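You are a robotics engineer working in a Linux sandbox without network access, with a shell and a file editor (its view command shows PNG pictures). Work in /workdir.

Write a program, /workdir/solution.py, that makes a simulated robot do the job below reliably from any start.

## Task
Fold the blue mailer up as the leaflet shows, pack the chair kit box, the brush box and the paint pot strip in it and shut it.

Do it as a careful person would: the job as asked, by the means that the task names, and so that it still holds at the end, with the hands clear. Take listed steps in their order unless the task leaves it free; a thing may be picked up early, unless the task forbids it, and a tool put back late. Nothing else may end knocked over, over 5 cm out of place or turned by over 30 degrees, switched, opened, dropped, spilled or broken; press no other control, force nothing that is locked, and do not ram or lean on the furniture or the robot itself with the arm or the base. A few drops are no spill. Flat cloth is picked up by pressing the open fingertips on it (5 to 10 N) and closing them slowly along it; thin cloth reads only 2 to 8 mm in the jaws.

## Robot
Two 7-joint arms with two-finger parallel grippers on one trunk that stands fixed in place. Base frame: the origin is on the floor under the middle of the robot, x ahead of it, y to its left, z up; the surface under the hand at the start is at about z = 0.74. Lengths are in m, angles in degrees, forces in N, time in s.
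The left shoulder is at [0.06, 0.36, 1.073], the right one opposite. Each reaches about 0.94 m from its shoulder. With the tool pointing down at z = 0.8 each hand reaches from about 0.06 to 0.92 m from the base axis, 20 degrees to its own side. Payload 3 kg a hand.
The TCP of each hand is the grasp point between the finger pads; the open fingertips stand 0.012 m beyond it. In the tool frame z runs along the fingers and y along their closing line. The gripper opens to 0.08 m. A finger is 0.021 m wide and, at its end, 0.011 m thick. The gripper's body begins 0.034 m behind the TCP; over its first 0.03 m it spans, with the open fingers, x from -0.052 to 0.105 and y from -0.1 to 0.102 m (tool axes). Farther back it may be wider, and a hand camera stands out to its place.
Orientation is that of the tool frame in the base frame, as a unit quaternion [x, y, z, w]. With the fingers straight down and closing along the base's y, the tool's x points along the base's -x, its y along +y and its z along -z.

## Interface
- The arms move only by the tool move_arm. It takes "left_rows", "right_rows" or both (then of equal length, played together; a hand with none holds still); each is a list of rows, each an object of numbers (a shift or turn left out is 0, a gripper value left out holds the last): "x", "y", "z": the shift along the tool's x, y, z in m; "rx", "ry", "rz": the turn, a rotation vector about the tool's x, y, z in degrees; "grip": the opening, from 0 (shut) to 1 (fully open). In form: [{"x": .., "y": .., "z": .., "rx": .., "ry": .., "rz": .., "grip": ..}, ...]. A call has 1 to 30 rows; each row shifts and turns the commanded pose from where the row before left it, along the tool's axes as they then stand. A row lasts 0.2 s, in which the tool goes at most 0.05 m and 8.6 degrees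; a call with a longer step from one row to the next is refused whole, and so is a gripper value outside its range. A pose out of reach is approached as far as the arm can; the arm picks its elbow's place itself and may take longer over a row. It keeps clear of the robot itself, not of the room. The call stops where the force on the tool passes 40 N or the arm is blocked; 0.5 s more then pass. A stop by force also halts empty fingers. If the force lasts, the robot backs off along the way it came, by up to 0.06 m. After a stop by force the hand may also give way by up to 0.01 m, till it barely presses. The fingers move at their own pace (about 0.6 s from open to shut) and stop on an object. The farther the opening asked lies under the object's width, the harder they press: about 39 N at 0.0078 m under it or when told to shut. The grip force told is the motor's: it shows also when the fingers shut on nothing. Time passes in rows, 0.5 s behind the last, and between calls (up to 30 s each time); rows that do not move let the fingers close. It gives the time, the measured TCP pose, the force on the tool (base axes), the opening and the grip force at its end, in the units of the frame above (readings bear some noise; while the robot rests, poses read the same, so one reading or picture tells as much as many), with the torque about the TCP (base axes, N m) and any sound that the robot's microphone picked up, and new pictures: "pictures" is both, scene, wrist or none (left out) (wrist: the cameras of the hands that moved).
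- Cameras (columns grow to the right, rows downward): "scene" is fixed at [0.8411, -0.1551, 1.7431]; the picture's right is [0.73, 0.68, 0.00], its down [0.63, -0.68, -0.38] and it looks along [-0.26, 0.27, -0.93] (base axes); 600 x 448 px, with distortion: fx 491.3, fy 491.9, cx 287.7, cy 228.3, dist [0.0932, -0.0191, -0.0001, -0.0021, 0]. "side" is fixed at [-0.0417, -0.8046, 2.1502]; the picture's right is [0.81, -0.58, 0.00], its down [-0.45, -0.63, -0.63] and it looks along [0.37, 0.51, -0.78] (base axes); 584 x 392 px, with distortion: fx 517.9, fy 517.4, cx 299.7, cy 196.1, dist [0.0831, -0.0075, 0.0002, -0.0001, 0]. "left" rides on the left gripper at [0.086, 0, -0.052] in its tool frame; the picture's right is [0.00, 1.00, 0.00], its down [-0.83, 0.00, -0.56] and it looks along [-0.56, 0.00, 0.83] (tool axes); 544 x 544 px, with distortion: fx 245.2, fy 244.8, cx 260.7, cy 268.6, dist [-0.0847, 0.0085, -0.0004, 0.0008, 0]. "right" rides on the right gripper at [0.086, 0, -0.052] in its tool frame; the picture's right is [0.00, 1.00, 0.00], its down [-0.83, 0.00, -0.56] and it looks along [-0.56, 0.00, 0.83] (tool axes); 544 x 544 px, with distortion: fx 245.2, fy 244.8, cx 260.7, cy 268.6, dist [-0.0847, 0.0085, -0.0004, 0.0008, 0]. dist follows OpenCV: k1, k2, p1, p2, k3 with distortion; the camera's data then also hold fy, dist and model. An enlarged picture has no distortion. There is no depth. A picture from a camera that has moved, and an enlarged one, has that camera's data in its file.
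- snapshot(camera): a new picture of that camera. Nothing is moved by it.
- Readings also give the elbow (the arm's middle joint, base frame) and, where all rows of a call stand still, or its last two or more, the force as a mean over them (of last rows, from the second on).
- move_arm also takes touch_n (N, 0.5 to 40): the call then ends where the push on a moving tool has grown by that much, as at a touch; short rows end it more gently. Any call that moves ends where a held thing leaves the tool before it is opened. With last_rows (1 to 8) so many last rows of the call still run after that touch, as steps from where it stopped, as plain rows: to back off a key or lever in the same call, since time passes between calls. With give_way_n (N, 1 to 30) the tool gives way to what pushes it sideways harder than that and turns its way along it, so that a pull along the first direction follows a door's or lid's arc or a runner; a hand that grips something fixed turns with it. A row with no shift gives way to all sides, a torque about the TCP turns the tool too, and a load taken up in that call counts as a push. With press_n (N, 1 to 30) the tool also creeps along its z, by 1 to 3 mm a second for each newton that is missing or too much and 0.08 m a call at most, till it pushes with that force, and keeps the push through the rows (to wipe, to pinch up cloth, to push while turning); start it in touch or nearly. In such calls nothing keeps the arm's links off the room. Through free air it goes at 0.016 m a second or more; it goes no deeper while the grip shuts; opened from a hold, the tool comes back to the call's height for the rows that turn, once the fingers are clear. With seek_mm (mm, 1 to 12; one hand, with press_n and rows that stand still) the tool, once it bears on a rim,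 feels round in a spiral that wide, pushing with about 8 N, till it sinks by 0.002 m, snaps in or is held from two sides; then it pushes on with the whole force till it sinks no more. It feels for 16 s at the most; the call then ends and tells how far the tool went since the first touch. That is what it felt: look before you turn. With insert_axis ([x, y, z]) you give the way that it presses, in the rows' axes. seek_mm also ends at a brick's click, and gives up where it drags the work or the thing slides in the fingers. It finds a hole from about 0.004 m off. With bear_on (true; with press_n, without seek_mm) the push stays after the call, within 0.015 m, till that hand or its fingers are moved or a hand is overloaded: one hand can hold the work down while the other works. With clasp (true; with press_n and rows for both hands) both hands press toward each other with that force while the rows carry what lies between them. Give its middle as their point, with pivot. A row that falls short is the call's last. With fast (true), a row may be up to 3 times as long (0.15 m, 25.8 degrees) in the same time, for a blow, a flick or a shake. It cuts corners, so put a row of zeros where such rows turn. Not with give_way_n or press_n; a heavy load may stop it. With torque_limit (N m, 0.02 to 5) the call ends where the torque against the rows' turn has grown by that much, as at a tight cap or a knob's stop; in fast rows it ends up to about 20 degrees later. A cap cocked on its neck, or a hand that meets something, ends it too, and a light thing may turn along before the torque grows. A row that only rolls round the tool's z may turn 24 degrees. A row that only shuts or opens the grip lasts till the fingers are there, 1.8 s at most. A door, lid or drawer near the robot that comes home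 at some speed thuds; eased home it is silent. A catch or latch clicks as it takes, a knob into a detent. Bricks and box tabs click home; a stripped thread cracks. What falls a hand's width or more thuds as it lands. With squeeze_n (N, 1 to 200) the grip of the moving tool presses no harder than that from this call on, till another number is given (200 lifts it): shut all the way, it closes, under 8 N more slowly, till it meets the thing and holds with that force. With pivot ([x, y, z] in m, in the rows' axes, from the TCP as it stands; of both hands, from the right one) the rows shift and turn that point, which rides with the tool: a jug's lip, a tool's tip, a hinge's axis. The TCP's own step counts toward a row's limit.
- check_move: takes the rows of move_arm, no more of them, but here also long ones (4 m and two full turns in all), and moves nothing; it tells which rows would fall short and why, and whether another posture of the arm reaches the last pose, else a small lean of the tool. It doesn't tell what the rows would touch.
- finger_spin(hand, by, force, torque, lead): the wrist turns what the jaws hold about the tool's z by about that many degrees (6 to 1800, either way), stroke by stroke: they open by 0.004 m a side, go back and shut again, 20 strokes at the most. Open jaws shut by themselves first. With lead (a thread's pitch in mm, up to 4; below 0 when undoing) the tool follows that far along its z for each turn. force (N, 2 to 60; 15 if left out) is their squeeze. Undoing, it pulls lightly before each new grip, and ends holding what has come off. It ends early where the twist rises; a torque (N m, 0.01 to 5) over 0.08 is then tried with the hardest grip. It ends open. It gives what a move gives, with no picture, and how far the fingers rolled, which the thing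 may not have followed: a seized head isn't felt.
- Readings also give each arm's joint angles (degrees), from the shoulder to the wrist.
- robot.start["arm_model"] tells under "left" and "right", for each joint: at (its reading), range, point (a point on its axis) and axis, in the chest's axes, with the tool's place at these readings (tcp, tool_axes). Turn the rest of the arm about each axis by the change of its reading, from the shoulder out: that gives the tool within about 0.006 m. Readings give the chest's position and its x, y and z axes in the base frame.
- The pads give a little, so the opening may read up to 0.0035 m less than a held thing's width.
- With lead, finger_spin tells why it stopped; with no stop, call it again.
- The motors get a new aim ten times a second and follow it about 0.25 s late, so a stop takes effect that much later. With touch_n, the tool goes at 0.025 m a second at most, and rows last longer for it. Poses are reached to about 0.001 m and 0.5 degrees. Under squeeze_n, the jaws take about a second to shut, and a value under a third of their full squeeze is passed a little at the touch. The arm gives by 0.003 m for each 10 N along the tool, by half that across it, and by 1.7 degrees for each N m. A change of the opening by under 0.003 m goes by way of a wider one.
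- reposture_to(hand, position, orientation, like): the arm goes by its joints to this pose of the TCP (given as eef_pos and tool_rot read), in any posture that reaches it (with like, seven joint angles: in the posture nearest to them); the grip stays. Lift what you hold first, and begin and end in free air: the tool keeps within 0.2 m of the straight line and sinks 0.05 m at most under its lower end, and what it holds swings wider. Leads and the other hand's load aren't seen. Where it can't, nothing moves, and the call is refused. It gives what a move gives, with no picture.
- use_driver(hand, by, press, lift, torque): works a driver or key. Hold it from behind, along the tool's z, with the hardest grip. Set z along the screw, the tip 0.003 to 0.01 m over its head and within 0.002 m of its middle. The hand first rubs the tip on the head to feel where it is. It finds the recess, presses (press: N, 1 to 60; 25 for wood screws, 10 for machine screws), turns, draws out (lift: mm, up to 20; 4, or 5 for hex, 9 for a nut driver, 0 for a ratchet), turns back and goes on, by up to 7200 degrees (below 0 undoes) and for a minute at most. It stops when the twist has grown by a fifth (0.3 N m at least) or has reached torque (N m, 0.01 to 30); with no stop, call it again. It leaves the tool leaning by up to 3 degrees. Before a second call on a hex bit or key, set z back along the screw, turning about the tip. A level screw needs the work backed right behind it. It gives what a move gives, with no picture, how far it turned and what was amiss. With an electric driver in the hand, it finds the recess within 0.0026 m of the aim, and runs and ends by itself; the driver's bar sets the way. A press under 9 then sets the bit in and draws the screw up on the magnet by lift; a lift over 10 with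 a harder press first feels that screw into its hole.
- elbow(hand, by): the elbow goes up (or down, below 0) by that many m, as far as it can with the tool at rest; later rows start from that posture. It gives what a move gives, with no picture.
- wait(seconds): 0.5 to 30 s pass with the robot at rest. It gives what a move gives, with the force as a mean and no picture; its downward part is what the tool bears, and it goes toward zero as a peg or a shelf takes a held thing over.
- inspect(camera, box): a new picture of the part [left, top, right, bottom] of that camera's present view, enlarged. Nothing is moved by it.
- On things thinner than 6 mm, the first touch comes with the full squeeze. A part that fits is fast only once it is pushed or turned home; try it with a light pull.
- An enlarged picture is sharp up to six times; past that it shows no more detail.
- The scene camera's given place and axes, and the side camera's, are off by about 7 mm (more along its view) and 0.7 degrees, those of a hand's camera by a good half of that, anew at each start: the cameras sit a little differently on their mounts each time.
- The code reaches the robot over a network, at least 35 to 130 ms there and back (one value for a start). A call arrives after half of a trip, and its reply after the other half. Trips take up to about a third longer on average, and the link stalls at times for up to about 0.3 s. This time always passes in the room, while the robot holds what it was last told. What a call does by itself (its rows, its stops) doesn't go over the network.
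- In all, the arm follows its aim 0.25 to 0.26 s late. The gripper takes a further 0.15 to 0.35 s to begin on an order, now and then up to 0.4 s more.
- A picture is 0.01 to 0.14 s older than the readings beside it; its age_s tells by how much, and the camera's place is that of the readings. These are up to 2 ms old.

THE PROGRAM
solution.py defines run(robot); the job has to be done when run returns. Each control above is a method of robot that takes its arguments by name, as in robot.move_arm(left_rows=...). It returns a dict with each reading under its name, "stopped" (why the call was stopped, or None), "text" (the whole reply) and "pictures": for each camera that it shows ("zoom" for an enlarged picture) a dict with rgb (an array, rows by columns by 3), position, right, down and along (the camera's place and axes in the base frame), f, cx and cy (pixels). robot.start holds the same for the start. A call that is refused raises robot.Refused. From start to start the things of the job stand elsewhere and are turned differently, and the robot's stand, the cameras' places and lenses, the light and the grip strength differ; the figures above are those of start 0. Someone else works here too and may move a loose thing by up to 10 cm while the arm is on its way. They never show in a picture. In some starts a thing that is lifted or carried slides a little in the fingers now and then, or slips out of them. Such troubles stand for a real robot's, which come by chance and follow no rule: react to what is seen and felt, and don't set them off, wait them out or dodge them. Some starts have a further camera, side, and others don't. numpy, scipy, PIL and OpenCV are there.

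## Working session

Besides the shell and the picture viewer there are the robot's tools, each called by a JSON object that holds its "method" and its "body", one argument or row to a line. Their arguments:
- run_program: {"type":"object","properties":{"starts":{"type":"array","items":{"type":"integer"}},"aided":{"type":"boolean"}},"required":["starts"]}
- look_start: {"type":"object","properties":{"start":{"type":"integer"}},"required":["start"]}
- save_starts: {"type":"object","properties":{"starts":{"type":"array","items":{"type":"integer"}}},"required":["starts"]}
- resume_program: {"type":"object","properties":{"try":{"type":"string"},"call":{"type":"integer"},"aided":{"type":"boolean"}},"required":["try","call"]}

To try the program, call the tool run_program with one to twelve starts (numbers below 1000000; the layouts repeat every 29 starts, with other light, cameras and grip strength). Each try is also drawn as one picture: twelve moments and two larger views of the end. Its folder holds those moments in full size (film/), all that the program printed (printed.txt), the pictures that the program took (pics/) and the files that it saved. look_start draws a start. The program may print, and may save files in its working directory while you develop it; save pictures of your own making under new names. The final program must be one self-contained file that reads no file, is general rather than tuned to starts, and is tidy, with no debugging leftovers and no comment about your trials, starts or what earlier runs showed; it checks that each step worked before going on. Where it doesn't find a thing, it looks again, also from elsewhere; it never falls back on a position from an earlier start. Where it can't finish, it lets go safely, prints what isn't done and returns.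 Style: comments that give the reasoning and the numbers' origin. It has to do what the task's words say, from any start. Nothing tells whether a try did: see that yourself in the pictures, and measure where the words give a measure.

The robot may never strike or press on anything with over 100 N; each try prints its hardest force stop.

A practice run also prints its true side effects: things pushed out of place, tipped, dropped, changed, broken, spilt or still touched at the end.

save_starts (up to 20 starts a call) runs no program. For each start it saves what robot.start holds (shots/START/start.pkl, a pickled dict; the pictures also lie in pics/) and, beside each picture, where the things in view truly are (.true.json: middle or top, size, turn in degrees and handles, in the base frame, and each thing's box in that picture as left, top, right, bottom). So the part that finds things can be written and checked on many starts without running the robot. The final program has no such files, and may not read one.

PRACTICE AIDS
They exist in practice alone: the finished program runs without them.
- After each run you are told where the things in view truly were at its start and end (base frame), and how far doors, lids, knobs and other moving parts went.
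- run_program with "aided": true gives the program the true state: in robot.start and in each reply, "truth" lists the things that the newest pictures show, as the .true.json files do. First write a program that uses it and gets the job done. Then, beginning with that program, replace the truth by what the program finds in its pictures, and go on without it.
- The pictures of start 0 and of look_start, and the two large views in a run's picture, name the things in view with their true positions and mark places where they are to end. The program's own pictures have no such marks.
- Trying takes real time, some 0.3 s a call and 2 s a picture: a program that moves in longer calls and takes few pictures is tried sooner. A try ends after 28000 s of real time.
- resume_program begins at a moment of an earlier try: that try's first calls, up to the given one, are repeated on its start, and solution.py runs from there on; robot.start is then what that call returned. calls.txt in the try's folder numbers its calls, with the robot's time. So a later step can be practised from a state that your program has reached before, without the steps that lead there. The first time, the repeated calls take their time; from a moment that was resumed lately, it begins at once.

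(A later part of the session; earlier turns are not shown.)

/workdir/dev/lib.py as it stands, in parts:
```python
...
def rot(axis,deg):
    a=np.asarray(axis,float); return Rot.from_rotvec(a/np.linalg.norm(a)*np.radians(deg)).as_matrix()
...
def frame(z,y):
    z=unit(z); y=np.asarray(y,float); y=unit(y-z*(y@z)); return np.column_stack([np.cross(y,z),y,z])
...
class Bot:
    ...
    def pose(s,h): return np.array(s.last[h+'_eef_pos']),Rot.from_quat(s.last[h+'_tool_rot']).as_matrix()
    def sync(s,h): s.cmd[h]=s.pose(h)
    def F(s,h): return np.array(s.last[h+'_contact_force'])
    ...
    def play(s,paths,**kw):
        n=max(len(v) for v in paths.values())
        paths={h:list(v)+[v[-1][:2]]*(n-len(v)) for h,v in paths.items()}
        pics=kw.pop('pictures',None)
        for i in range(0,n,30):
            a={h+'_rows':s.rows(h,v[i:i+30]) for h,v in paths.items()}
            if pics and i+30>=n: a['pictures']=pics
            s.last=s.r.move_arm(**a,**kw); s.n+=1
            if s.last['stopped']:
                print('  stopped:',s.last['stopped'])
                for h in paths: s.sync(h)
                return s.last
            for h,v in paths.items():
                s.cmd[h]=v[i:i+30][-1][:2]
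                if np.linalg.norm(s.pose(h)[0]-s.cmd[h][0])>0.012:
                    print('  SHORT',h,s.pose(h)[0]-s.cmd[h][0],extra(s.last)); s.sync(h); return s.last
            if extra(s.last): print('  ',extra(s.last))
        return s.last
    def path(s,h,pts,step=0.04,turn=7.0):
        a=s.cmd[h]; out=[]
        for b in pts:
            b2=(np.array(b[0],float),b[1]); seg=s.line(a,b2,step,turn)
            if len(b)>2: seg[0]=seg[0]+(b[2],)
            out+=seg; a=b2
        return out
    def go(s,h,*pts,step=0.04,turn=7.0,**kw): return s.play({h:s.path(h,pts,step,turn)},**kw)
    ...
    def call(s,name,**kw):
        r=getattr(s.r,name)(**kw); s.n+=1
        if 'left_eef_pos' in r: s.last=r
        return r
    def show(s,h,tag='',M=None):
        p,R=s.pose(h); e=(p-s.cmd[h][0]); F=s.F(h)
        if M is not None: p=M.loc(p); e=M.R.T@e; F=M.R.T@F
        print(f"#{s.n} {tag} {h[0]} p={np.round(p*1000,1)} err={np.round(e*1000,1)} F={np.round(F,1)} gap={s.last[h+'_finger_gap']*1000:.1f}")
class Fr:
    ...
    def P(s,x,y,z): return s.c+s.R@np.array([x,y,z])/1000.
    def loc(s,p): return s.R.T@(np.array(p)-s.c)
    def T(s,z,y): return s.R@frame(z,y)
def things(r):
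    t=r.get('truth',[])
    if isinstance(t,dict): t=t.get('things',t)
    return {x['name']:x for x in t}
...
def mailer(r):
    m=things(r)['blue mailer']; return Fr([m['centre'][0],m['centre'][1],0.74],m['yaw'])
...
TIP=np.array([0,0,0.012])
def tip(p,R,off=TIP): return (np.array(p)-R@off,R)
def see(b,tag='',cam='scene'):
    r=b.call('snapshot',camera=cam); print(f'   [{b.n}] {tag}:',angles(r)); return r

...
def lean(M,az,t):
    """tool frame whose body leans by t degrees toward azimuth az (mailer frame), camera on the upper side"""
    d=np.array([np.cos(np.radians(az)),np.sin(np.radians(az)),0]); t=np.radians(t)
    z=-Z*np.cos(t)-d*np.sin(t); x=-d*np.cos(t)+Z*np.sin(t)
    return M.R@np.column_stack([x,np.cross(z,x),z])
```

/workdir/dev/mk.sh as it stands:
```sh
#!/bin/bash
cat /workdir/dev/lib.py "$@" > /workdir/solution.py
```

{"method": "run_program", "body": {
  "starts": [25],
  "aided": true
}}

```text
start 25: the program ran to its end; ended at 54 s after 37 calls; force stops 0; side effects: none; picture: runs/007_start25/film.png
truly, at the start (base frame, m): blue mailer middle [0.596, 0.073, 0.741], turned -99.0 degrees; chair kit box middle [0.525, -0.408, 0.76], turned -6.0 degrees; blue mailer inside top [0.6, 0.073, 0.743], turned -99.0 degrees; brush box middle [0.534, -0.324, 0.76], turned -6.0 degrees; paint pot strip middle [0.542, -0.249, 0.76], turned -6.0 degrees; blue mailer left back ear middle [0.694, 0.167, 0.741], turned to 0.0 degrees (shut 90.0, open 0.0); blue mailer left outer wall middle [0.614, 0.194, 0.741], turned to -0.0 degrees (shut 90.0, open 0.0); blue mailer back wall middle [0.68, 0.061, 0.741], turned to -0.0 degrees (shut 90.0, open 0.0); blue mailer left wall top middle [0.619, 0.231, 0.741], turned to -0.0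 degrees (shut 90.0, open 0.0); blue mailer left front ear middle [0.529, 0.192, 0.741], turned to -0.0 degrees (shut 90.0, open 0.0); blue mailer left inner wall middle [0.625, 0.266, 0.741], turned to -0.0 degrees (shut 90.0, open 0.0); blue mailer left lid wing middle [0.777, 0.149, 0.741], turned to 0.0 degrees (shut 90.0, open 0.0); blue mailer front wall middle [0.512, 0.086, 0.741], turned to 0.0 degrees (shut 90.0, open 0.0); blue mailer lid middle [0.762, 0.048, 0.741], turned to -0.0 degrees (shut 90.0, open 0.0); blue mailer right back ear middle [0.662, -0.045, 0.741], turned to 0.0 degrees (shut 90.0, open 0.0); blue mailer right outer wall middle [0.578, -0.047, 0.741], turned to -0.0 degrees (shut 90.0, open 0.0)
truly, at the end (base frame, m): blue mailer middle [0.599, 0.074, 0.741], turned -98.0 degrees; chair kit box middle [0.525, -0.408, 0.76], turned -6.0 degrees; blue mailer inside top [0.603, 0.073, 0.743], turned -98.0 degrees; brush box middle [0.534, -0.324, 0.76], turned -6.0 degrees; paint pot strip middle [0.542, -0.249, 0.76], turned -6.0 degrees; blue mailer left outer wall middle [0.616, 0.194, 0.741], turned to -0.0 degrees (shut 90.0, open 0.0); blue mailer left wall top middle [0.622, 0.231, 0.742], turned to 0.4 degrees (shut 90.0, open 0.0); blue mailer left inner wall middle [0.627, 0.266, 0.742], turned to -0.0 degrees (shut 90.0, open 0.0); blue mailer left front ear middle [0.532, 0.192, 0.742], turned to 0.0 degrees (shut 90.0, open 0.0); blue mailer left back ear middle [0.697, 0.168, 0.742], turned to 0.0 degrees (shut 90.0, open 0.0); blue mailer right front ear middle [0.5, -0.021, 0.742], turned to 0.0 degrees (shut 90.0, open 0.0); blue mailer front wall middle [0.515, 0.086, 0.741], turned to -0.0 degrees (shut 90.0, open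 0.0); blue mailer back wall middle [0.683, 0.061, 0.741], turned to -0.0 degrees (shut 90.0, open 0.0); blue mailer right outer wall middle [0.581, -0.047, 0.742], turned to 0.0 degrees (shut 90.0, open 0.0); blue mailer left lid wing middle [0.78, 0.15, 0.742], turned to 0.0 degrees (shut 90.0, open 0.0); blue mailer right wall top middle [0.575, -0.083, 0.742], turned to -0.0 degrees (shut 90.0, open 0.0)
truly, parts that move: blue mailer left back ear turns from 90 (shut) to 0 (open) degrees: 0 at the start, 0 to 0 on the way, 0 at the end; blue mailer left outer wall turns from 90 (shut) to 0 (open) degrees: -0 at the start, -0 to -0 on the way, -0 at the end; blue mailer back wall turns from 90 (shut) to 0 (open) degrees: -0 at the start, -0 to -0 on the way, -0 at the end; blue mailer left wall top turns from 90 (shut) to 0 (open) degrees: -0 at the start, -0 to 0.4 on the way, 0.4 at the end; blue mailer left front ear turns from 90 (shut) to 0 (open) degrees: -0 at the start, -0 to -0 on the way, 0 at the end; blue mailer left inner wall turns from 90 (shut) to 0 (open) degrees: -0 at the start, -0 to -0 on the way, -0 at the end; blue mailer left lid wing turns from 90 (shut) to 0 (open) degrees: 0 at the start, 0 to 0 on the way, 0 at the end; blue mailer front wall turns from 90 (shut) to 0 (open) degrees: 0 at the start, 0 to 0 on the way, -0 at the end
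 RFE=0 ROW=0 RWT=-0 | [0.598, 0.074, 0.741] yaw -98.0 tilt 0
#10 th 0 r p=[  56.  -126.4   15.5] err=[-0.   0.4 -0.4] F=[0.4 0.3 0. ] gap=0.3
   [11] : BW=0 FW=0 LBE=0 LFE=0 LIW=-0 LLW=0 LOW=-0 LWT=0 RFE=0 ROW=0 RWT=-0 | [0.598, 0.074, 0.742] yaw -98.0 tilt 0
#12 th 5 r p=[  55.7 -126.4   21.6] err=[-0.3  0.1 -0. ] F=[-0.   0.1  1.2] gap=0.3
   [13] : BW=0 FW=0 LBE=0 LFE=0 LIW=-0 LLW=0 LOW=-0 LWT=0 RFE=0 ROW=0 RWT=-0 | [0.598, 0.074, 0.742] yaw -98.0 tilt 0
#14 th 10 r p=[  56.  -126.5   27. ] err=[-0.  -0.7 -0.3] F=[ 0.1  0.6 -0.1] gap=0.3
   [15] : BW=0 FW=0 LBE=0 LFE=0 LIW=-0 LLW=0 LOW=-0 LWT=0 RFE=0 ROW=0 RWT=-0 | [0.598, 0.074, 0.742] yaw -98.0 tilt 0
#16 th 20 r p=[  55.  -123.2   38.3] err=[-1.  -0.4 -0. ] F=[-1.1  0.1  0.6] gap=0.3
   [17] : BW=0 FW=0 LBE=0 LFE=0 LIW=-0 LLW=0 LOW=-0 LWT=0 RFE=0 ROW=0 RWT=-0 | [0.598, 0.074, 0.742] yaw -98.0 tilt 0
#18 th 30 r p=[  55.7 -118.6   48.4] err=[-0.3 -0.6 -0.3] F=[ 0.4 -0.2  0. ] gap=0.3
   [19] : BW=0 FW=0 LBE=0 LFE=0 LIW=-0 LLW=0 LOW=-0 LWT=0 RFE=0 ROW=0 RWT=-0 | [0.598, 0.074, 0.742] yaw -98.0 tilt 0
#20 th 45 r p=[  56.  -107.2   55.6] err=[-0.  -0.7  0.2] F=[ 0.5 -0.2  0. ] gap=0.3
   [21] held: BW=0 FW=0 LBE=0 LFE=0 LIW=-0 LLW=0 LOW=-0 LWT=0 RFE=0 ROW=0 RWT=-0 | [0.598, 0.074, 0.742] yaw -98.0 tilt 0
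   [23] free: BW=0 FW=0 LBE=0 LFE=0 LIW=-0 LLW=0 LOW=-0 LWT=0 RFE=0 ROW=0 RWT=-0 | [0.598, 0.074, 0.742] yaw -98.0 tilt 0
#24 th 60 r p=[ 55.5 -89.9  54.6] err=[-0.5 -0.3 -0.8] F=[0.2 0.1 0.2] gap=0.3
   [25] held: BW=0 FW=0 LBE=0 LFE=0 LIW=-0 LLW=0 LOW=-0 LWT=0 RFE=0 ROW=0 RWT=-0 | [0.599, 0.074, 0.742] yaw -98.0 tilt 0
   [27] free: BW=-0 FW=0 LBE=0 LFE=0 LIW=-0 LLW=0 LOW=-0 LWT=0 RFE=0 ROW=0 RWT=-0 | [0.599, 0.074, 0.742] yaw -98.0 tilt 0
#28 th 75 r p=[ 56.  -78.7  56.2] err=[ 0.  -1.5  0.8] F=[-0.5 -0.2  0.2] gap=0.3
   [29] held: BW=0 FW=-0 LBE=0 LFE=0 LIW=-0 LOW=-0 LWT=0 RFE=0 RIW=-0 ROW=0 RWT=-0 | [0.599, 0.074, 0.742] yaw -98.0 tilt 0
   [31] free: BW=0 FW=-0 LBE=0 LFE=0 LIW=-0 LLW=0 LOW=-0 LWT=0 RFE=0 ROW=0 RWT=-0 | [0.599, 0.074, 0.742] yaw -98.0 tilt 0
#32 th 90 r p=[ 56.5 -66.1  55.6] err=[0.5 0.4 0.2] F=[0.  0.4 0.5] gap=0.3
   [33] held: BW=0 FW=-0 LBE=0 LFE=0 LIW=-0 LOW=-0 LWT=0 RFE=0 RIW=-0 ROW=0 RWT=-0 | [0.599, 0.074, 0.741] yaw -98.0 tilt 0
   [35] free: BW=0 FW=-0 LBE=0 LFE=0 LIW=-0 LLW=0 LOW=-0 LWT=0 RFE=0 ROW=0 RWT=-0 | [0.599, 0.074, 0.742] yaw -98.0 tilt 0
   [37] 10 s: BW=-0 FW=-0 LBE=0 LFE=0 LIW=-0 LLW=0 LOW=-0 LWT=0 RFE=0 ROW=0 RWT=-0 | [0.599, 0.074, 0.741] yaw -98.0 tilt 0
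```

```bash
cd /workdir; head -14 runs/007_start25/printed.txt | cut -c1-170
```

```text
#2  l p=[-131.    -0.3   23.1] err=[ 0.  -0.3  0.7] F=[ 0.7  1.2 -0.6] gap=0.1
  stopped: stopped in row 7 (left hand): the force on the tool changed by as much as was asked; the commanded pose now lies on the row's line, as far along as the tool go
#3 touch l p=[-130.9   -0.4   18.6] err=[0. 0. 0.] F=[ 0.7  0.  -0.8] gap=0.1
#4 press l p=[-130.8   -0.3   18.3] err=[0.1 0.1 4.7] F=[ 0.1 -4.4 11.7] gap=0.1
#5  r p=[  57.  -142.3   19.7] err=[ 1.  -2.3 -0.7] F=[ 0.  -0.9  0.3] gap=0.3
  stopped: stopped in row 8 (right hand): the force on the tool changed by as much as was asked; the commanded pose now lies on the row's line, as far along as the tool g
#6 touch r p=[  57.4 -142.4   15.6] err=[0. 0. 0.] F=[0.2 0.4 0.4] gap=0.3
#7  r p=[  55.7 -139.7   16.1] err=[-0.3  0.3  0.2] F=[ 0.4 -0.7  0.4] gap=0.3
  stopped: stopped in row 15 (right hand): the force on the tool changed by as much as was asked; the commanded pose now lies on the row's line, as far along as the tool 
#8 edge r p=[  55.5 -127.5   16. ] err=[0. 0. 0.] F=[ 0.3 -0.2 -0.1] gap=0.3
#8  l p=[-130.8    0.    18.6] err=[0.  0.4 5. ] F=[-0.6 -0.9  0.2] gap=0.1
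   [9] : BW=0 FW=-0 LBE=0 LFE=0 LIW=-0 LLW=0 LOW=-0 LWT=0 RFE=0 ROW=0 RWT=-0 | [0.598, 0.074, 0.741] yaw -98.0 tilt 0
#10 th 0 r p=[  56.  -126.4   15.5] err=[-0.   0.4 -0.4] F=[0.4 0.3 0. ] gap=0.3
   [11] : BW=0 FW=0 LBE=0 LFE=0 LIW=-0 LLW=0 LOW=-0 LWT=0 RFE=0 ROW=0 RWT=-0 | [0.598, 0.074, 0.742] yaw -98.0 tilt 0
```

```bash
cd /workdir; cat >> dev/lib.py <<'EOF'
_LOG=open('log.txt','w') if __name__!='lib' else None
if _LOG:
    _print=print
    def print(*a): _print(*a,file=_LOG,flush=True)
def still(b,h,n=2,**kw): return b.play({h:[b.cmd[h]]*n},**kw)
def bear(b,h,n=15,rows=8):
    R=b.cmd[h][1]
    r=b.play({h:[b.cmd[h]]*rows},press_n=n,bear_on=True,insert_axis=[float(v) for v in R.T@(-Z)]); b.sync(h); return r
EOF
sed -i "s/print('  stopped:',s.last\['stopped'\])/print('  stopped:',s.last['stopped'][:75])/" dev/lib.py
cat > dev/e2.py <<'EOF'
def run(robot):
    b=Bot(robot); M=mailer(robot.start)
    RL=lean(M,180,30); RR=lean(M,0,30)
    b.play({'left':b.path('left',[tip(M.P(-190,0,60),RL)+(0.9,)]),'right':b.path('right',[tip(M.P(50,-140,100),RR)+(0,)])})
    b.go('right',tip(M.P(50,-140,10),RR)); b.show('right','',M)
    r=b.go('right',tip(M.P(50,-140,-5),RR),step=0.001,touch_n=3); b.show('right','touch',M)
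    z0=M.loc(b.pose('right')[0]+RR@TIP)[2]*1000+0.3
    b.go('left',tip(M.P(-125,0,9),RL)); b.show('left','',M)
    bear(b,'left',20); b.show('left','press',M)
    b.go('right',tip(M.P(50,-140,z0),RR)); b.show('right','',M)
    r=b.go('right',tip(M.P(50,-115,z0),RR),step=0.001,touch_n=3); b.show('right','edge',M); b.show('left','',M)
    see(b)
    y0=M.loc(b.pose('right')[0])[1]*1000
    def at(th,ins=1.0):
        t=np.radians(th); return tip(M.P(50,y0+ins+65.5*(1-np.cos(t)),z0+65.5*np.sin(t)),RR)
    for th in (0,5,10,20,30):
        b.go('right',at(th),step=0.003); b.show('right',f'th {th}',M); see(b)
    b.show('left','',M)
    for th in (45,60,75,90):
        t=np.radians(th)
        b.go('right',tip(M.P(50,-51.5-15-40/np.tan(t),45),RR),step=0.003); b.show('right',f'th {th}',M); see(b,'held')
        b.go('right',tip(M.P(50,-130,45),RR),step=0.01); see(b,'free')
    b.call('wait',seconds=10); see(b,'10 s')
EOF
dev/mk.sh dev/e2.py
```

```text
(no output)
```

{"method": "run_program", "body": {
  "starts": [25],
  "aided": true
}}

```text
start 25: the program ran to its end; ended at 53 s after 36 calls; force stops 0; side effects: mailer left side is still touched; picture: runs/008_start25/film.png
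truly, at the start (base frame, m): blue mailer middle [0.596, 0.073, 0.741], turned -99.0 degrees; chair kit box middle [0.525, -0.408, 0.76], turned -6.0 degrees; blue mailer inside top [0.6, 0.073, 0.743], turned -99.0 degrees; brush box middle [0.534, -0.324, 0.76], turned -6.0 degrees; paint pot strip middle [0.542, -0.249, 0.76], turned -6.0 degrees; blue mailer left back ear middle [0.694, 0.167, 0.741], turned to 0.0 degrees (shut 90.0, open 0.0); blue mailer left outer wall middle [0.614, 0.194, 0.741], turned to -0.0 degrees (shut 90.0, open 0.0); blue mailer back wall middle [0.68, 0.061, 0.741], turned to -0.0 degrees (shut 90.0, open 0.0); blue mailer left wall top middle [0.619, 0.231, 0.741], turned to -0.0 degrees (shut 90.0, open 0.0); blue mailer left front ear middle [0.529, 0.192, 0.741], turned to -0.0 degrees (shut 90.0, open 0.0); blue mailer left inner wall middle [0.625, 0.266, 0.741], turned to -0.0 degrees (shut 90.0, open 0.0); blue mailer left lid wing middle [0.777, 0.149, 0.741], turned to 0.0 degrees (shut 90.0, open 0.0); blue mailer front wall middle [0.512, 0.086, 0.741], turned to 0.0 degrees (shut 90.0, open 0.0); blue mailer lid middle [0.762, 0.048, 0.741], turned to -0.0 degrees (shut 90.0, open 0.0); blue mailer right back ear middle [0.662, -0.045, 0.741], turned to 0.0 degrees (shut 90.0, open 0.0); blue mailer right outer wall middle [0.578, -0.047, 0.741], turned to -0.0 degrees (shut 90.0, open 0.0)
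truly, at the end (base frame, m): blue mailer middle [0.598, 0.073, 0.742], turned -98.0 degrees; chair kit box middle [0.525, -0.408, 0.76], turned -6.0 degrees; blue mailer inside top [0.601, 0.073, 0.743], turned -98.0 degrees; brush box middle [0.534, -0.324, 0.76], turned -6.0 degrees; paint pot strip middle [0.542, -0.249, 0.76], turned -6.0 degrees; blue mailer left outer wall middle [0.615, 0.194, 0.741], turned to -0.1 degrees (shut 90.0, open 0.0); blue mailer left wall top middle [0.621, 0.231, 0.741], turned to 0.7 degrees (shut 90.0, open 0.0); blue mailer left inner wall middle [0.626, 0.266, 0.742], turned to -0.0 degrees (shut 90.0, open 0.0); blue mailer left back ear middle [0.696, 0.168, 0.742], turned to 1.4 degrees (shut 90.0, open 0.0); blue mailer left front ear middle [0.531, 0.192, 0.743], turned to 1.3 degrees (shut 90.0, open 0.0); blue mailer front wall middle [0.514, 0.086, 0.742], turned to 1.1 degrees (shut 90.0, open 0.0); blue mailer right front ear middle [0.499, -0.021, 0.742], turned to -0.0 degrees (shut 90.0, open 0.0); blue mailer back wall middle [0.682, 0.061, 0.742], turned to -0.0 degrees (shut 90.0, open 0.0); blue mailer right outer wall middle [0.58, -0.047, 0.742], turned to -0.0 degrees (shut 90.0, open 0.0); blue mailer left lid wing middle [0.778, 0.149, 0.742], turned to 1.2 degrees (shut 90.0, open 0.0); blue mailer right wall top middle [0.574, -0.084, 0.742], turned to 0.0 degrees (shut 90.0, open 0.0)
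truly, parts that move: blue mailer left back ear turns from 90 (shut) to 0 (open) degrees: 0 at the start, 0 to 1.4 on the way, 1.4 at the end; blue mailer left outer wall turns from 90 (shut) to 0 (open) degrees: -0 at the start, -0.1 to -0 on the way, -0.1 at the end; blue mailer back wall turns from 90 (shut) to 0 (open) degrees: -0 at the start, -0 to -0 on the way, -0 at the end; blue mailer left wall top turns from 90 (shut) to 0 (open) degrees: -0 at the start, -0 to 0.7 on the way, 0.7 at the end; blue mailer left front ear turns from 90 (shut) to 0 (open) degrees: -0 at the start, -0 to 1.3 on the way, 1.3 at the end; blue mailer left inner wall turns from 90 (shut) to 0 (open) degrees: -0 at the start, -0 to -0 on the way, -0 at the end; blue mailer left lid wing turns from 90 (shut) to 0 (open) degrees: 0 at the start, 0 to 1.3 on the way, 1.2 at the end; blue mailer front wall turns from 90 (shut) to 0 (open) degrees: 0 at the start, 0 to 1.4 on the way, 1.1 at the end
```

```bash
cd /workdir; cat > dev/lg <<'EOF'
#!/bin/bash
d=$(ls -d /workdir/runs/* | tail -${1:-1} | head -1); echo $d; sed -E 's/ [A-Z]+=-?0\b//g' $d/log.txt | cut -c1-${2:-200}
EOF
chmod +x dev/lg; dev/lg
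```

```text
/workdir/runs/008_start25
#2  r p=[  56.3 -140.9   21.1] err=[ 0.3 -0.9  0.7] F=[ 0.3  0.6 -0.2] gap=0.3
  stopped: stopped in row 8 (right hand): the force on the tool changed by as much as 
#3 touch r p=[  56.6 -140.7   15.5] err=[0. 0. 0.] F=[ 0.1 -0.1  0. ] gap=0.3
#4  l p=[-129.8   -0.7   19.8] err=[ 1.2 -0.7  0.4] F=[-0.5 -0.3  0.4] gap=72.1
#5 press l p=[-129.3   -0.8   18.3] err=[0. 0. 0.] F=[ 1.3 -7.7 19. ] gap=72.1
#6  r p=[  56.2 -140.2   15.9] err=[ 0.2 -0.2  0.1] F=[0.1 0.8 0.1] gap=0.3
  stopped: stopped in row 15 (right hand): the force on the tool changed by as much as
#7 edge r p=[  56.3 -127.    16.2] err=[0. 0. 0.] F=[ 0.  -0.9  1.2] gap=0.3
#7  l p=[-129.5    0.    18. ] err=[-0.2  0.9 -0.3] F=[ 0.3 -5.3 20. ] gap=72.1
   [8] : LWT=1 | [0.597, 0.074, 0.741] yaw -98.0 tilt 0
#9 th 0 r p=[  54.6 -126.6   15.8] err=[-1.4 -0.7  0. ] F=[-1.9 -1.5  4. ] gap=0.3
   [10] : LWT=1 | [0.597, 0.073, 0.741] yaw -98.0 tilt 0
#11 th 5 r p=[  55.2 -126.5   21.4] err=[-0.8 -0.8 -0.1] F=[ 0.4 -0.3  0. ] gap=0.3
   [12] : FW=1 LBE=1 LFE=1 LLW=1 LWT=1 | [0.598, 0.073, 0.742] yaw -98.0 tilt 0
#13 th 10 r p=[  56.3 -125.7   27.4] err=[ 0.3 -0.8  0.2] F=[-0.  -0.4  1.2] gap=0.3
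   [14] : FW=1 LBE=1 LFE=1 LLW=1 LWT=1 | [0.598, 0.073, 0.742] yaw -98.0 tilt 0
#15 th 20 r p=[  55.5 -123.    37.7] err=[-0.5 -1.  -0.5] F=[ 1.3 -0.2  0.3] gap=0.3
   [16] : FW=1 LBE=1 LFE=1 LLW=1 LWT=1 | [0.598, 0.073, 0.742] yaw -98.0 tilt 0
#17 th 30 r p=[  56.  -118.1   48.4] err=[-0.  -0.9 -0.1] F=[-0.2  0.7 -0.2] gap=0.3
   [18] : FW=1 LBE=1 LFE=1 LLW=1 LWT=1 | [0.598, 0.073, 0.742] yaw -98.0 tilt 0
#18  l p=[-129.4    0.3   18. ] err=[-0.2  1.1 -0.3] F=[ 0.  -3.8 22.1] gap=72.2
#19 th 45 r p=[  55.1 -107.9   55.3] err=[-0.9 -1.4 -0.1] F=[-0.9  0.3  0.2] gap=0.3
   [20] held: FW=1 LBE=1 LFE=1 LLW=1 LWT=1 | [0.598, 0.073, 0.742] yaw -98.0 tilt 0
   [22] free: FW=1 LBE=1 LFE=1 LLW=1 LWT=1 | [0.598, 0.073, 0.742] yaw -98.0 tilt 0
#23 th 60 r p=[ 55.4 -90.1  55.2] err=[-0.6 -0.6 -0.2] F=[-0.1  0.2 -1. ] gap=0.3
   [24] held: FW=1 LBE=1 LFE=1 LLW=1 LWT=1 | [0.597, 0.073, 0.742] yaw -98.0 tilt 0
   [26] free: FW=1 LBE=1 LFE=1 LLW=1 LWT=1 | [0.597, 0.073, 0.742] yaw -98.0 tilt 0
#27 th 75 r p=[ 55.7 -78.6  55.5] err=[-0.3 -1.3  0.1] F=[-0.3  0.2 -1.1] gap=0.3
   [28] held: FW=1 LBE=1 LFE=1 LWT=1 | [0.597, 0.073, 0.742] yaw -98.0 tilt 0
   [30] free: FW=1 LBE=1 LFE=1 LLW=1 LWT=1 | [0.597, 0.073, 0.742] yaw -98.0 tilt 0
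#31 th 90 r p=[ 54.6 -68.   56. ] err=[-1.4 -1.5  0.6] F=[ 0.1  0.5 -0.3] gap=0.3
   [32] held: FW=1 LBE=1 LFE=1 LWT=1 | [0.598, 0.073, 0.742] yaw -98.0 tilt 0
   [34] free: FW=1 LBE=1 LFE=1 LLW=1 LWT=1 | [0.598, 0.073, 0.742] yaw -98.0 tilt 0
   [36] 10 s: FW=1 LBE=1 LFE=1 LLW=1 LWT=1 | [0.598, 0.073, 0.742] yaw -98.0 tilt 0
```

```bash
cd /workdir; cat > dev/e2.py <<'EOF'
def run(robot):
    b=Bot(robot); M=mailer(robot.start)
    RL=lean(M,180,35); RR=M.R@rot(X,4)@frame(-Z,-Y)
    print(M.R.T@RR)
    off=np.array([0,0.04,0.012])
    b.play({'left':b.path('left',[tip(M.P(-190,0,60),RL)+(0.9,)]),'right':b.path('right',[tip(M.P(50,-125,100),RR,off)+(1,)])})
    b.go('right',tip(M.P(50,-125,8),RR,off)); b.show('right','',M)
    r=b.go('right',tip(M.P(50,-125,-5),RR,off),step=0.001,touch_n=3); b.show('right','touch',M)
    z0=M.loc(b.pose('right')[0]+RR@off)[2]*1000+0.2; print('z0',z0)
    b.go('left',tip(M.P(-125,0,9),RL)); b.show('left','',M)
    bear(b,'left',20); b.show('left','press',M)
    b.go('right',tip(M.P(50,-125,z0),RR,off)); b.show('right','',M)
    r=b.go('right',tip(M.P(50,-110,z0),RR,off),step=0.001,touch_n=3); b.show('right','edge',M); b.show('left','',M)
    see(b)
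    y0=M.loc(b.pose('right')[0]+RR@off)[1]*1000; print('y0',y0)
    def at(th,ins=1.0):
        t=np.radians(th); return tip(M.P(50,y0+ins+65.5*(1-np.cos(t)),z0+65.5*np.sin(t)),RR,off)
    for th in (0,5,10,20,30):
        b.go('right',at(th),step=0.003); b.show('right',f'th {th}',M); see(b)
    b.show('left','',M)
    for th in (45,60,75,90,105,120):
        t=np.radians(th)
        h=40 if th<100 else 30
        b.go('right',tip(M.P(50,-51.5-1.5-h/np.tan(t),h),RR,off),step=0.003); b.show('right',f'th {th}',M); see(b,'held')
        b.go('right',tip(M.P(50,-110,h),RR,off),step=0.01); see(b,'free')
    b.call('wait',seconds=10); see(b,'10 s')
EOF
dev/mk.sh dev/e2.py
```

```text
(no output)
```

{"method": "run_program", "body": {
  "starts": [25],
  "aided": true
}}

```text
start 25: the program ran to its end; ended at 65 s after 44 calls; force stops 0; side effects: mailer left side is still touched; picture: runs/009_start25/film.png
truly, at the start (base frame, m): blue mailer middle [0.596, 0.073, 0.741], turned -99.0 degrees; chair kit box middle [0.525, -0.408, 0.76], turned -6.0 degrees; blue mailer inside top [0.6, 0.073, 0.743], turned -99.0 degrees; brush box middle [0.534, -0.324, 0.76], turned -6.0 degrees; paint pot strip middle [0.542, -0.249, 0.76], turned -6.0 degrees; blue mailer left back ear middle [0.694, 0.167, 0.741], turned to 0.0 degrees (shut 90.0, open 0.0); blue mailer left outer wall middle [0.614, 0.194, 0.741], turned to -0.0 degrees (shut 90.0, open 0.0); blue mailer back wall middle [0.68, 0.061, 0.741], turned to -0.0 degrees (shut 90.0, open 0.0); blue mailer left wall top middle [0.619, 0.231, 0.741], turned to -0.0 degrees (shut 90.0, open 0.0); blue mailer left front ear middle [0.529, 0.192, 0.741], turned to -0.0 degrees (shut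 90.0, open 0.0); blue mailer left inner wall middle [0.625, 0.266, 0.741], turned to -0.0 degrees (shut 90.0, open 0.0); blue mailer left lid wing middle [0.777, 0.149, 0.741], turned to 0.0 degrees (shut 90.0, open 0.0); blue mailer front wall middle [0.512, 0.086, 0.741], turned to 0.0 degrees (shut 90.0, open 0.0); blue mailer lid middle [0.762, 0.048, 0.741], turned to -0.0 degrees (shut 90.0, open 0.0); blue mailer right back ear middle [0.662, -0.045, 0.741], turned to 0.0 degrees (shut 90.0, open 0.0); blue mailer right outer wall middle [0.578, -0.047, 0.741], turned to -0.0 degrees (shut 90.0, open 0.0)
truly, at the end (base frame, m): blue mailer middle [0.597, 0.074, 0.741], turned -99.0 degrees; chair kit box middle [0.525, -0.408, 0.76], turned -6.0 degrees; blue mailer inside top [0.601, 0.073, 0.743], turned -99.0 degrees; brush box middle [0.534, -0.324, 0.76], turned -6.0 degrees; paint pot strip middle [0.542, -0.249, 0.76], turned -6.0 degrees; blue mailer left outer wall middle [0.615, 0.194, 0.741], turned to -0.1 degrees (shut 90.0, open 0.0); blue mailer left wall top middle [0.62, 0.231, 0.741], turned to 0.6 degrees (shut 90.0, open 0.0); blue mailer front wall middle [0.513, 0.086, 0.742], turned to 0.1 degrees (shut 90.0, open 0.0); blue mailer left inner wall middle [0.626, 0.266, 0.742], turned to -0.0 degrees (shut 90.0, open 0.0); blue mailer right front ear middle [0.498, -0.02, 0.742], turned to 0.0 degrees (shut 90.0, open 0.0); blue mailer left back ear middle [0.695, 0.167, 0.742], turned to 0.0 degrees (shut 90.0, open 0.0); blue mailer left front ear middle [0.53, 0.192, 0.742], turned to 0.0 degrees (shut 90.0, open 0.0); blue mailer right outer wall middle [0.578, -0.047, 0.742], turned to -0.0 degrees (shut 90.0, open 0.0); blue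 mailer right wall top middle [0.573, -0.084, 0.742], turned to -0.0 degrees (shut 90.0, open 0.0); blue mailer back wall middle [0.681, 0.061, 0.742], turned to 0.0 degrees (shut 90.0, open 0.0); blue mailer right inner wall middle [0.567, -0.119, 0.742], turned to 0.0 degrees (shut 90.0, open 0.0)
truly, parts that move: blue mailer left back ear turns from 90 (shut) to 0 (open) degrees: 0 at the start, 0 to 0 on the way, 0 at the end; blue mailer left outer wall turns from 90 (shut) to 0 (open) degrees: -0 at the start, -0.1 to -0 on the way, -0.1 at the end; blue mailer back wall turns from 90 (shut) to 0 (open) degrees: -0 at the start, -0 to -0 on the way, 0 at the end; blue mailer left wall top turns from 90 (shut) to 0 (open) degrees: -0 at the start, -0 to 0.6 on the way, 0.6 at the end; blue mailer left front ear turns from 90 (shut) to 0 (open) degrees: -0 at the start, -0 to -0 on the way, 0 at the end; blue mailer left inner wall turns from 90 (shut) to 0 (open) degrees: -0 at the start, -0 to -0 on the way, -0 at the end; blue mailer left lid wing turns from 90 (shut) to 0 (open) degrees: 0 at the start, 0 to 0 on the way, 0 at the end; blue mailer front wall turns from 90 (shut) to 0 (open) degrees: 0 at the start, 0 to 0.1 on the way, 0.1 at the end
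```

```bash
cd /workdir; dev/lg
```

```text
/workdir/runs/009_start25
[[ 1.     -0.      0.    ]
 [-0.     -0.9976  0.0698]
 [ 0.     -0.0698 -0.9976]]
#2  r p=[ 50.1 -86.7  23.7] err=[ 0.1 -0.8  0.9] F=[-0.3 -0.5  0.3] gap=79.9
  stopped: stopped in row 10 (right hand): the force on the tool changed by as much as
#3 touch r p=[ 49.9 -86.7  15.5] err=[0. 0. 0.] F=[-0.4  0.1  1. ] gap=79.9
z0 0.93897244711707
#4  l p=[-129.7   -0.6   19.1] err=[ 2.2 -0.6  0.3] F=[-0.5  0.8  0.2] gap=72.1
#5 press l p=[-129.6   -0.9   18.1] err=[0. 0. 0.] F=[ 0.  -7.2 19.3] gap=72.1
#6  r p=[ 50.1 -86.4  16.2] err=[ 0.1 -0.5  0.5] F=[ 0.5  0.7 -0.1] gap=79.9
  stopped: stopped in row 8 (right hand): the force on the tool changed by as much as 
#7 edge r p=[ 50.9 -79.9  15.7] err=[0. 0. 0.] F=[-0.1  0.8 -0.7] gap=79.9
#7  l p=[-129.6   -0.8   18.1] err=[-0.   0.1  0. ] F=[-0.5 -6.7 19.7] gap=72.1
   [8] : LWT=1 | [0.596, 0.073, 0.741] yaw -99.0 tilt 0
y0 -118.98237834466018
#9 th 0 r p=[ 49.8 -79.1  16. ] err=[-0.2 -0.2  0.3] F=[ 0.2 -1.9  0.9] gap=79.9
   [10] : LWT=1 | [0.596, 0.073, 0.741] yaw -99.0 tilt 0
#11 th 5 r p=[ 49.7 -79.   21. ] err=[-0.3 -0.3 -0.4] F=[-1.  -0.2 -1.4] gap=79.9
   [12] : LWT=1 | [0.596, 0.073, 0.741] yaw -99.0 tilt 0
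#13 th 10 r p=[ 49.7 -78.5  26.8] err=[-0.3 -0.6 -0.3] F=[0.4 0.2 0.1] gap=79.9
   [14] : LWT=1 | [0.596, 0.073, 0.741] yaw -99.0 tilt 0
#15 th 20 r p=[ 48.7 -75.   38. ] err=[-1.3 -0.  -0.1] F=[ 0.4 -0.2 -1.4] gap=79.9
   [16] : LWT=1 | [0.596, 0.073, 0.741] yaw -99.0 tilt 0
#17 th 30 r p=[ 49.2 -70.4  48.5] err=[-0.8 -0.2  0. ] F=[-0.5 -0.9  0.3] gap=79.9
   [18] : LWT=1 | [0.596, 0.073, 0.741] yaw -99.0 tilt 0
#18  l p=[-129.6   -0.5   18.1] err=[-0.1  0.4  0. ] F=[ 1.1 -4.6 19.5] gap=72.1
#19 th 45 r p=[ 48.7 -53.1  54.8] err=[-1.3  0.8  0. ] F=[ 0.1 -0.7  0. ] gap=79.9
   [20] held: LWT=1 | [0.596, 0.073, 0.741] yaw -99.0 tilt 0
   [22] free: LWT=1 | [0.596, 0.073, 0.741] yaw -99.0 tilt 0
#23 th 60 r p=[ 49.4 -37.1  54.5] err=[-0.6 -0.1 -0.3] F=[ 0.1 -1.  -0.5] gap=79.9
   [24] held: LWT=1 | [0.596, 0.073, 0.741] yaw -99.0 tilt 0
   [26] free: LWT=1 | [0.596, 0.073, 0.741] yaw -99.0 tilt 0
#27 th 75 r p=[ 49.  -24.7  54.7] err=[-1.  -0.1 -0.1] F=[0.6 0.4 0.8] gap=79.9
   [28] held: LWT=1 | [0.596, 0.073, 0.741] yaw -99.0 tilt 0
   [30] free: LWT=1 | [0.596, 0.073, 0.741] yaw -99.0 tilt 0
#31 th 90 r p=[ 49.3 -14.2  55. ] err=[-0.7 -0.2  0.2] F=[-0.8 -0.4  0.2] gap=79.9
   [32] held: LWT=1 | [0.596, 0.073, 0.741] yaw -99.0 tilt 0
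   [34] free: LWT=1 | [0.596, 0.073, 0.741] yaw -99.0 tilt 0
#35 th 105 r p=[49.9 -6.3 44. ] err=[-0.1 -0.4 -0.8] F=[-0.1 -0.1  0.7] gap=79.9
   [36] held: LWT=1 | [0.596, 0.073, 0.741] yaw -99.0 tilt 0
   [38] free: LWT=1 | [0.596, 0.073, 0.741] yaw -99.0 tilt 0
#39 th 120 r p=[50.1  2.8 43.7] err=[ 0.1 -0.6 -1.1] F=[ 0.6 -0.6  0. ] gap=79.9
   [40] held: LWT=1 | [0.597, 0.074, 0.741] yaw -99.0 tilt 0
   [42] free: LWT=1 | [0.597, 0.074, 0.741] yaw -99.0 tilt 0
   [44] 10 s: LWT=1 | [0.597, 0.074, 0.741] yaw -99.0 tilt 0
```

```bash
cd /workdir; cat > dev/e2.py <<'EOF'
def run(robot):
    b=Bot(robot); M=mailer(robot.start)
    RL=lean(M,180,35); off=np.array([0,0.04,0.012])
    RR=M.R@rot(X,4)@frame(-Z,-Y)
    b.play({'left':b.path('left',[tip(M.P(-190,0,60),RL)+(0.9,)]),'right':b.path('right',[tip(M.P(40,-125,100),RR,off)+(1,)])})
    b.go('left',tip(M.P(-115,0,9),RL)); bear(b,'left',28); b.show('left','press',M)
    for tilt,dz,push in [(4,0.2,6),(2.5,0.0,6),(4,0.2,10),(10,0.2,6)]:
        print('TRIAL',tilt,dz,push)
        RR=M.R@rot(X,tilt)@frame(-Z,-Y)
        b.go('right',tip(M.P(40,-125,6),RR,off))
        r=b.go('right',tip(M.P(40,-125,-5),RR,off),step=0.001,touch_n=3)
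        z0=M.loc(b.pose('right')[0]+RR@off)[2]*1000+dz; print('z0',z0)
        y=-119
        for k in range(12):
            b.go('right',tip(M.P(40,y,z0),RR,off)); still(b,'right',3); b.show('right',f'y {y}',M)
            if (M.R.T@b.F('right'))[1]<-push: break
            y+=0.7
        for z in (1,2,4,8,14):
            b.go('right',tip(M.P(40,y+65.5-np.sqrt(65.5**2-z*z),z0+z),RR,off),step=0.001); b.show('right',f'z {z}',M)
        r=see(b)
        if things(r).get('blue mailer front wall',{'now':0})['now']>5: break
        b.go('right',tip(M.P(40,-128,14),RR,off))
    else: return
    def at(th):
        t=np.radians(th); return tip(M.P(40,y+65.5*(1-np.cos(t)),z0+65.5*np.sin(t)),RR,off)
    b.go('right',at(20),at(30),step=0.003)
    for th in (45,60,75,90,105,120):
        t=np.radians(th)
        h=40 if th<100 else 30
        b.go('right',tip(M.P(40,-51.5-1.5-h/np.tan(t),h),RR,off),step=0.003); b.show('right',f'th {th}',M); see(b,'held')
        b.go('right',tip(M.P(40,-110,h),RR,off),step=0.01); see(b,'free')
    b.call('wait',seconds=10); see(b,'10 s')
EOF
dev/mk.sh dev/e2.py
```

```text
(no output)
```

{"method": "run_program", "body": {
  "starts": [25],
  "aided": true
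}}

```text
start 25: the program ran to its end; ended at 122 s after 95 calls; force stops 0; side effects: mailer left side is still touched; picture: runs/010_start25/film.png
truly, at the start (base frame, m): blue mailer middle [0.596, 0.073, 0.741], turned -99.0 degrees; chair kit box middle [0.525, -0.408, 0.76], turned -6.0 degrees; blue mailer inside top [0.6, 0.073, 0.743], turned -99.0 degrees; brush box middle [0.534, -0.324, 0.76], turned -6.0 degrees; paint pot strip middle [0.542, -0.249, 0.76], turned -6.0 degrees; blue mailer left back ear middle [0.694, 0.167, 0.741], turned to 0.0 degrees (shut 90.0, open 0.0); blue mailer left outer wall middle [0.614, 0.194, 0.741], turned to -0.0 degrees (shut 90.0, open 0.0); blue mailer back wall middle [0.68, 0.061, 0.741], turned to -0.0 degrees (shut 90.0, open 0.0); blue mailer left wall top middle [0.619, 0.231, 0.741], turned to -0.0 degrees (shut 90.0, open 0.0); blue mailer left front ear middle [0.529, 0.192, 0.741], turned to -0.0 degrees (shut 90.0, open 0.0); blue mailer left inner wall middle [0.625, 0.266, 0.741], turned to -0.0 degrees (shut 90.0, open 0.0); blue mailer left lid wing middle [0.777, 0.149, 0.741], turned to 0.0 degrees (shut 90.0, open 0.0); blue mailer front wall middle [0.512, 0.086, 0.741], turned to 0.0 degrees (shut 90.0, open 0.0); blue mailer lid middle [0.762, 0.048, 0.741], turned to -0.0 degrees (shut 90.0, open 0.0); blue mailer right back ear middle [0.662, -0.045, 0.741], turned to 0.0 degrees (shut 90.0, open 0.0); blue mailer right outer wall middle [0.578, -0.047, 0.741], turned to -0.0 degrees (shut 90.0, open 0.0)
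truly, at the end (base frame, m): blue mailer middle [0.611, 0.075, 0.742], turned -94.0 degrees; chair kit box middle [0.525, -0.408, 0.76], turned -6.0 degrees; blue mailer inside top [0.615, 0.074, 0.743], turned -94.0 degrees; brush box middle [0.534, -0.324, 0.76], turned -6.0 degrees; paint pot strip middle [0.542, -0.249, 0.76], turned -6.0 degrees; blue mailer left outer wall middle [0.619, 0.196, 0.741], turned to 0.1 degrees (shut 90.0, open 0.0); blue mailer left wall top middle [0.622, 0.233, 0.741], turned to 0.8 degrees (shut 90.0, open 0.0); blue mailer front wall middle [0.527, 0.08, 0.743], turned to 2.9 degrees (shut 90.0, open 0.0); blue mailer left inner wall middle [0.624, 0.269, 0.742], turned to -0.0 degrees (shut 90.0, open 0.0); blue mailer right front ear middle [0.521, -0.027, 0.744], turned to -0.0 degrees (shut 90.0, open 0.0); blue mailer left back ear middle [0.702, 0.177, 0.742], turned to 0.5 degrees (shut 90.0, open 0.0); blue mailer left front ear middle [0.535, 0.188, 0.743], turned to 0.5 degrees (shut 90.0, open 0.0); blue mailer right outer wall middle [0.603, -0.047, 0.742], turned to 0.0 degrees (shut 90.0, open 0.0); blue mailer back wall middle [0.696, 0.069, 0.742], turned to -0.0 degrees (shut 90.0, open 0.0); blue mailer right wall top middle [0.601, -0.084, 0.742], turned to -0.2 degrees (shut 90.0, open 0.0); blue mailer left lid wing middle [0.785, 0.165, 0.742], turned to 0.8 degrees (shut 90.0, open 0.0)
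truly, parts that move: blue mailer left back ear turns from 90 (shut) to 0 (open) degrees: 0 at the start, 0 to 7.7 on the way, 0.5 at the end; blue mailer left outer wall turns from 90 (shut) to 0 (open) degrees: -0 at the start, -0.1 to 8.4 on the way, 0.1 at the end; blue mailer back wall turns from 90 (shut) to 0 (open) degrees: -0 at the start, -0 to 1.3 on the way, -0 at the end; blue mailer left wall top turns from 90 (shut) to 0 (open) degrees: -0 at the start, -0 to 0.8 on the way, 0.8 at the end; blue mailer left front ear turns from 90 (shut) to 0 (open) degrees: -0 at the start, -0 to 6.5 on the way, 0.5 at the end; blue mailer left inner wall turns from 90 (shut) to 0 (open) degrees: -0 at the start, -0 to -0 on the way, -0 at the end; blue mailer left lid wing turns from 90 (shut) to 0 (open) degrees: 0 at the start, 0 to 4.3 on the way, 0.8 at the end; blue mailer front wall turns from 90 (shut) to 0 (open) degrees: 0 at the start, 0 to 18.5 on the way, 2.9 at the end
```

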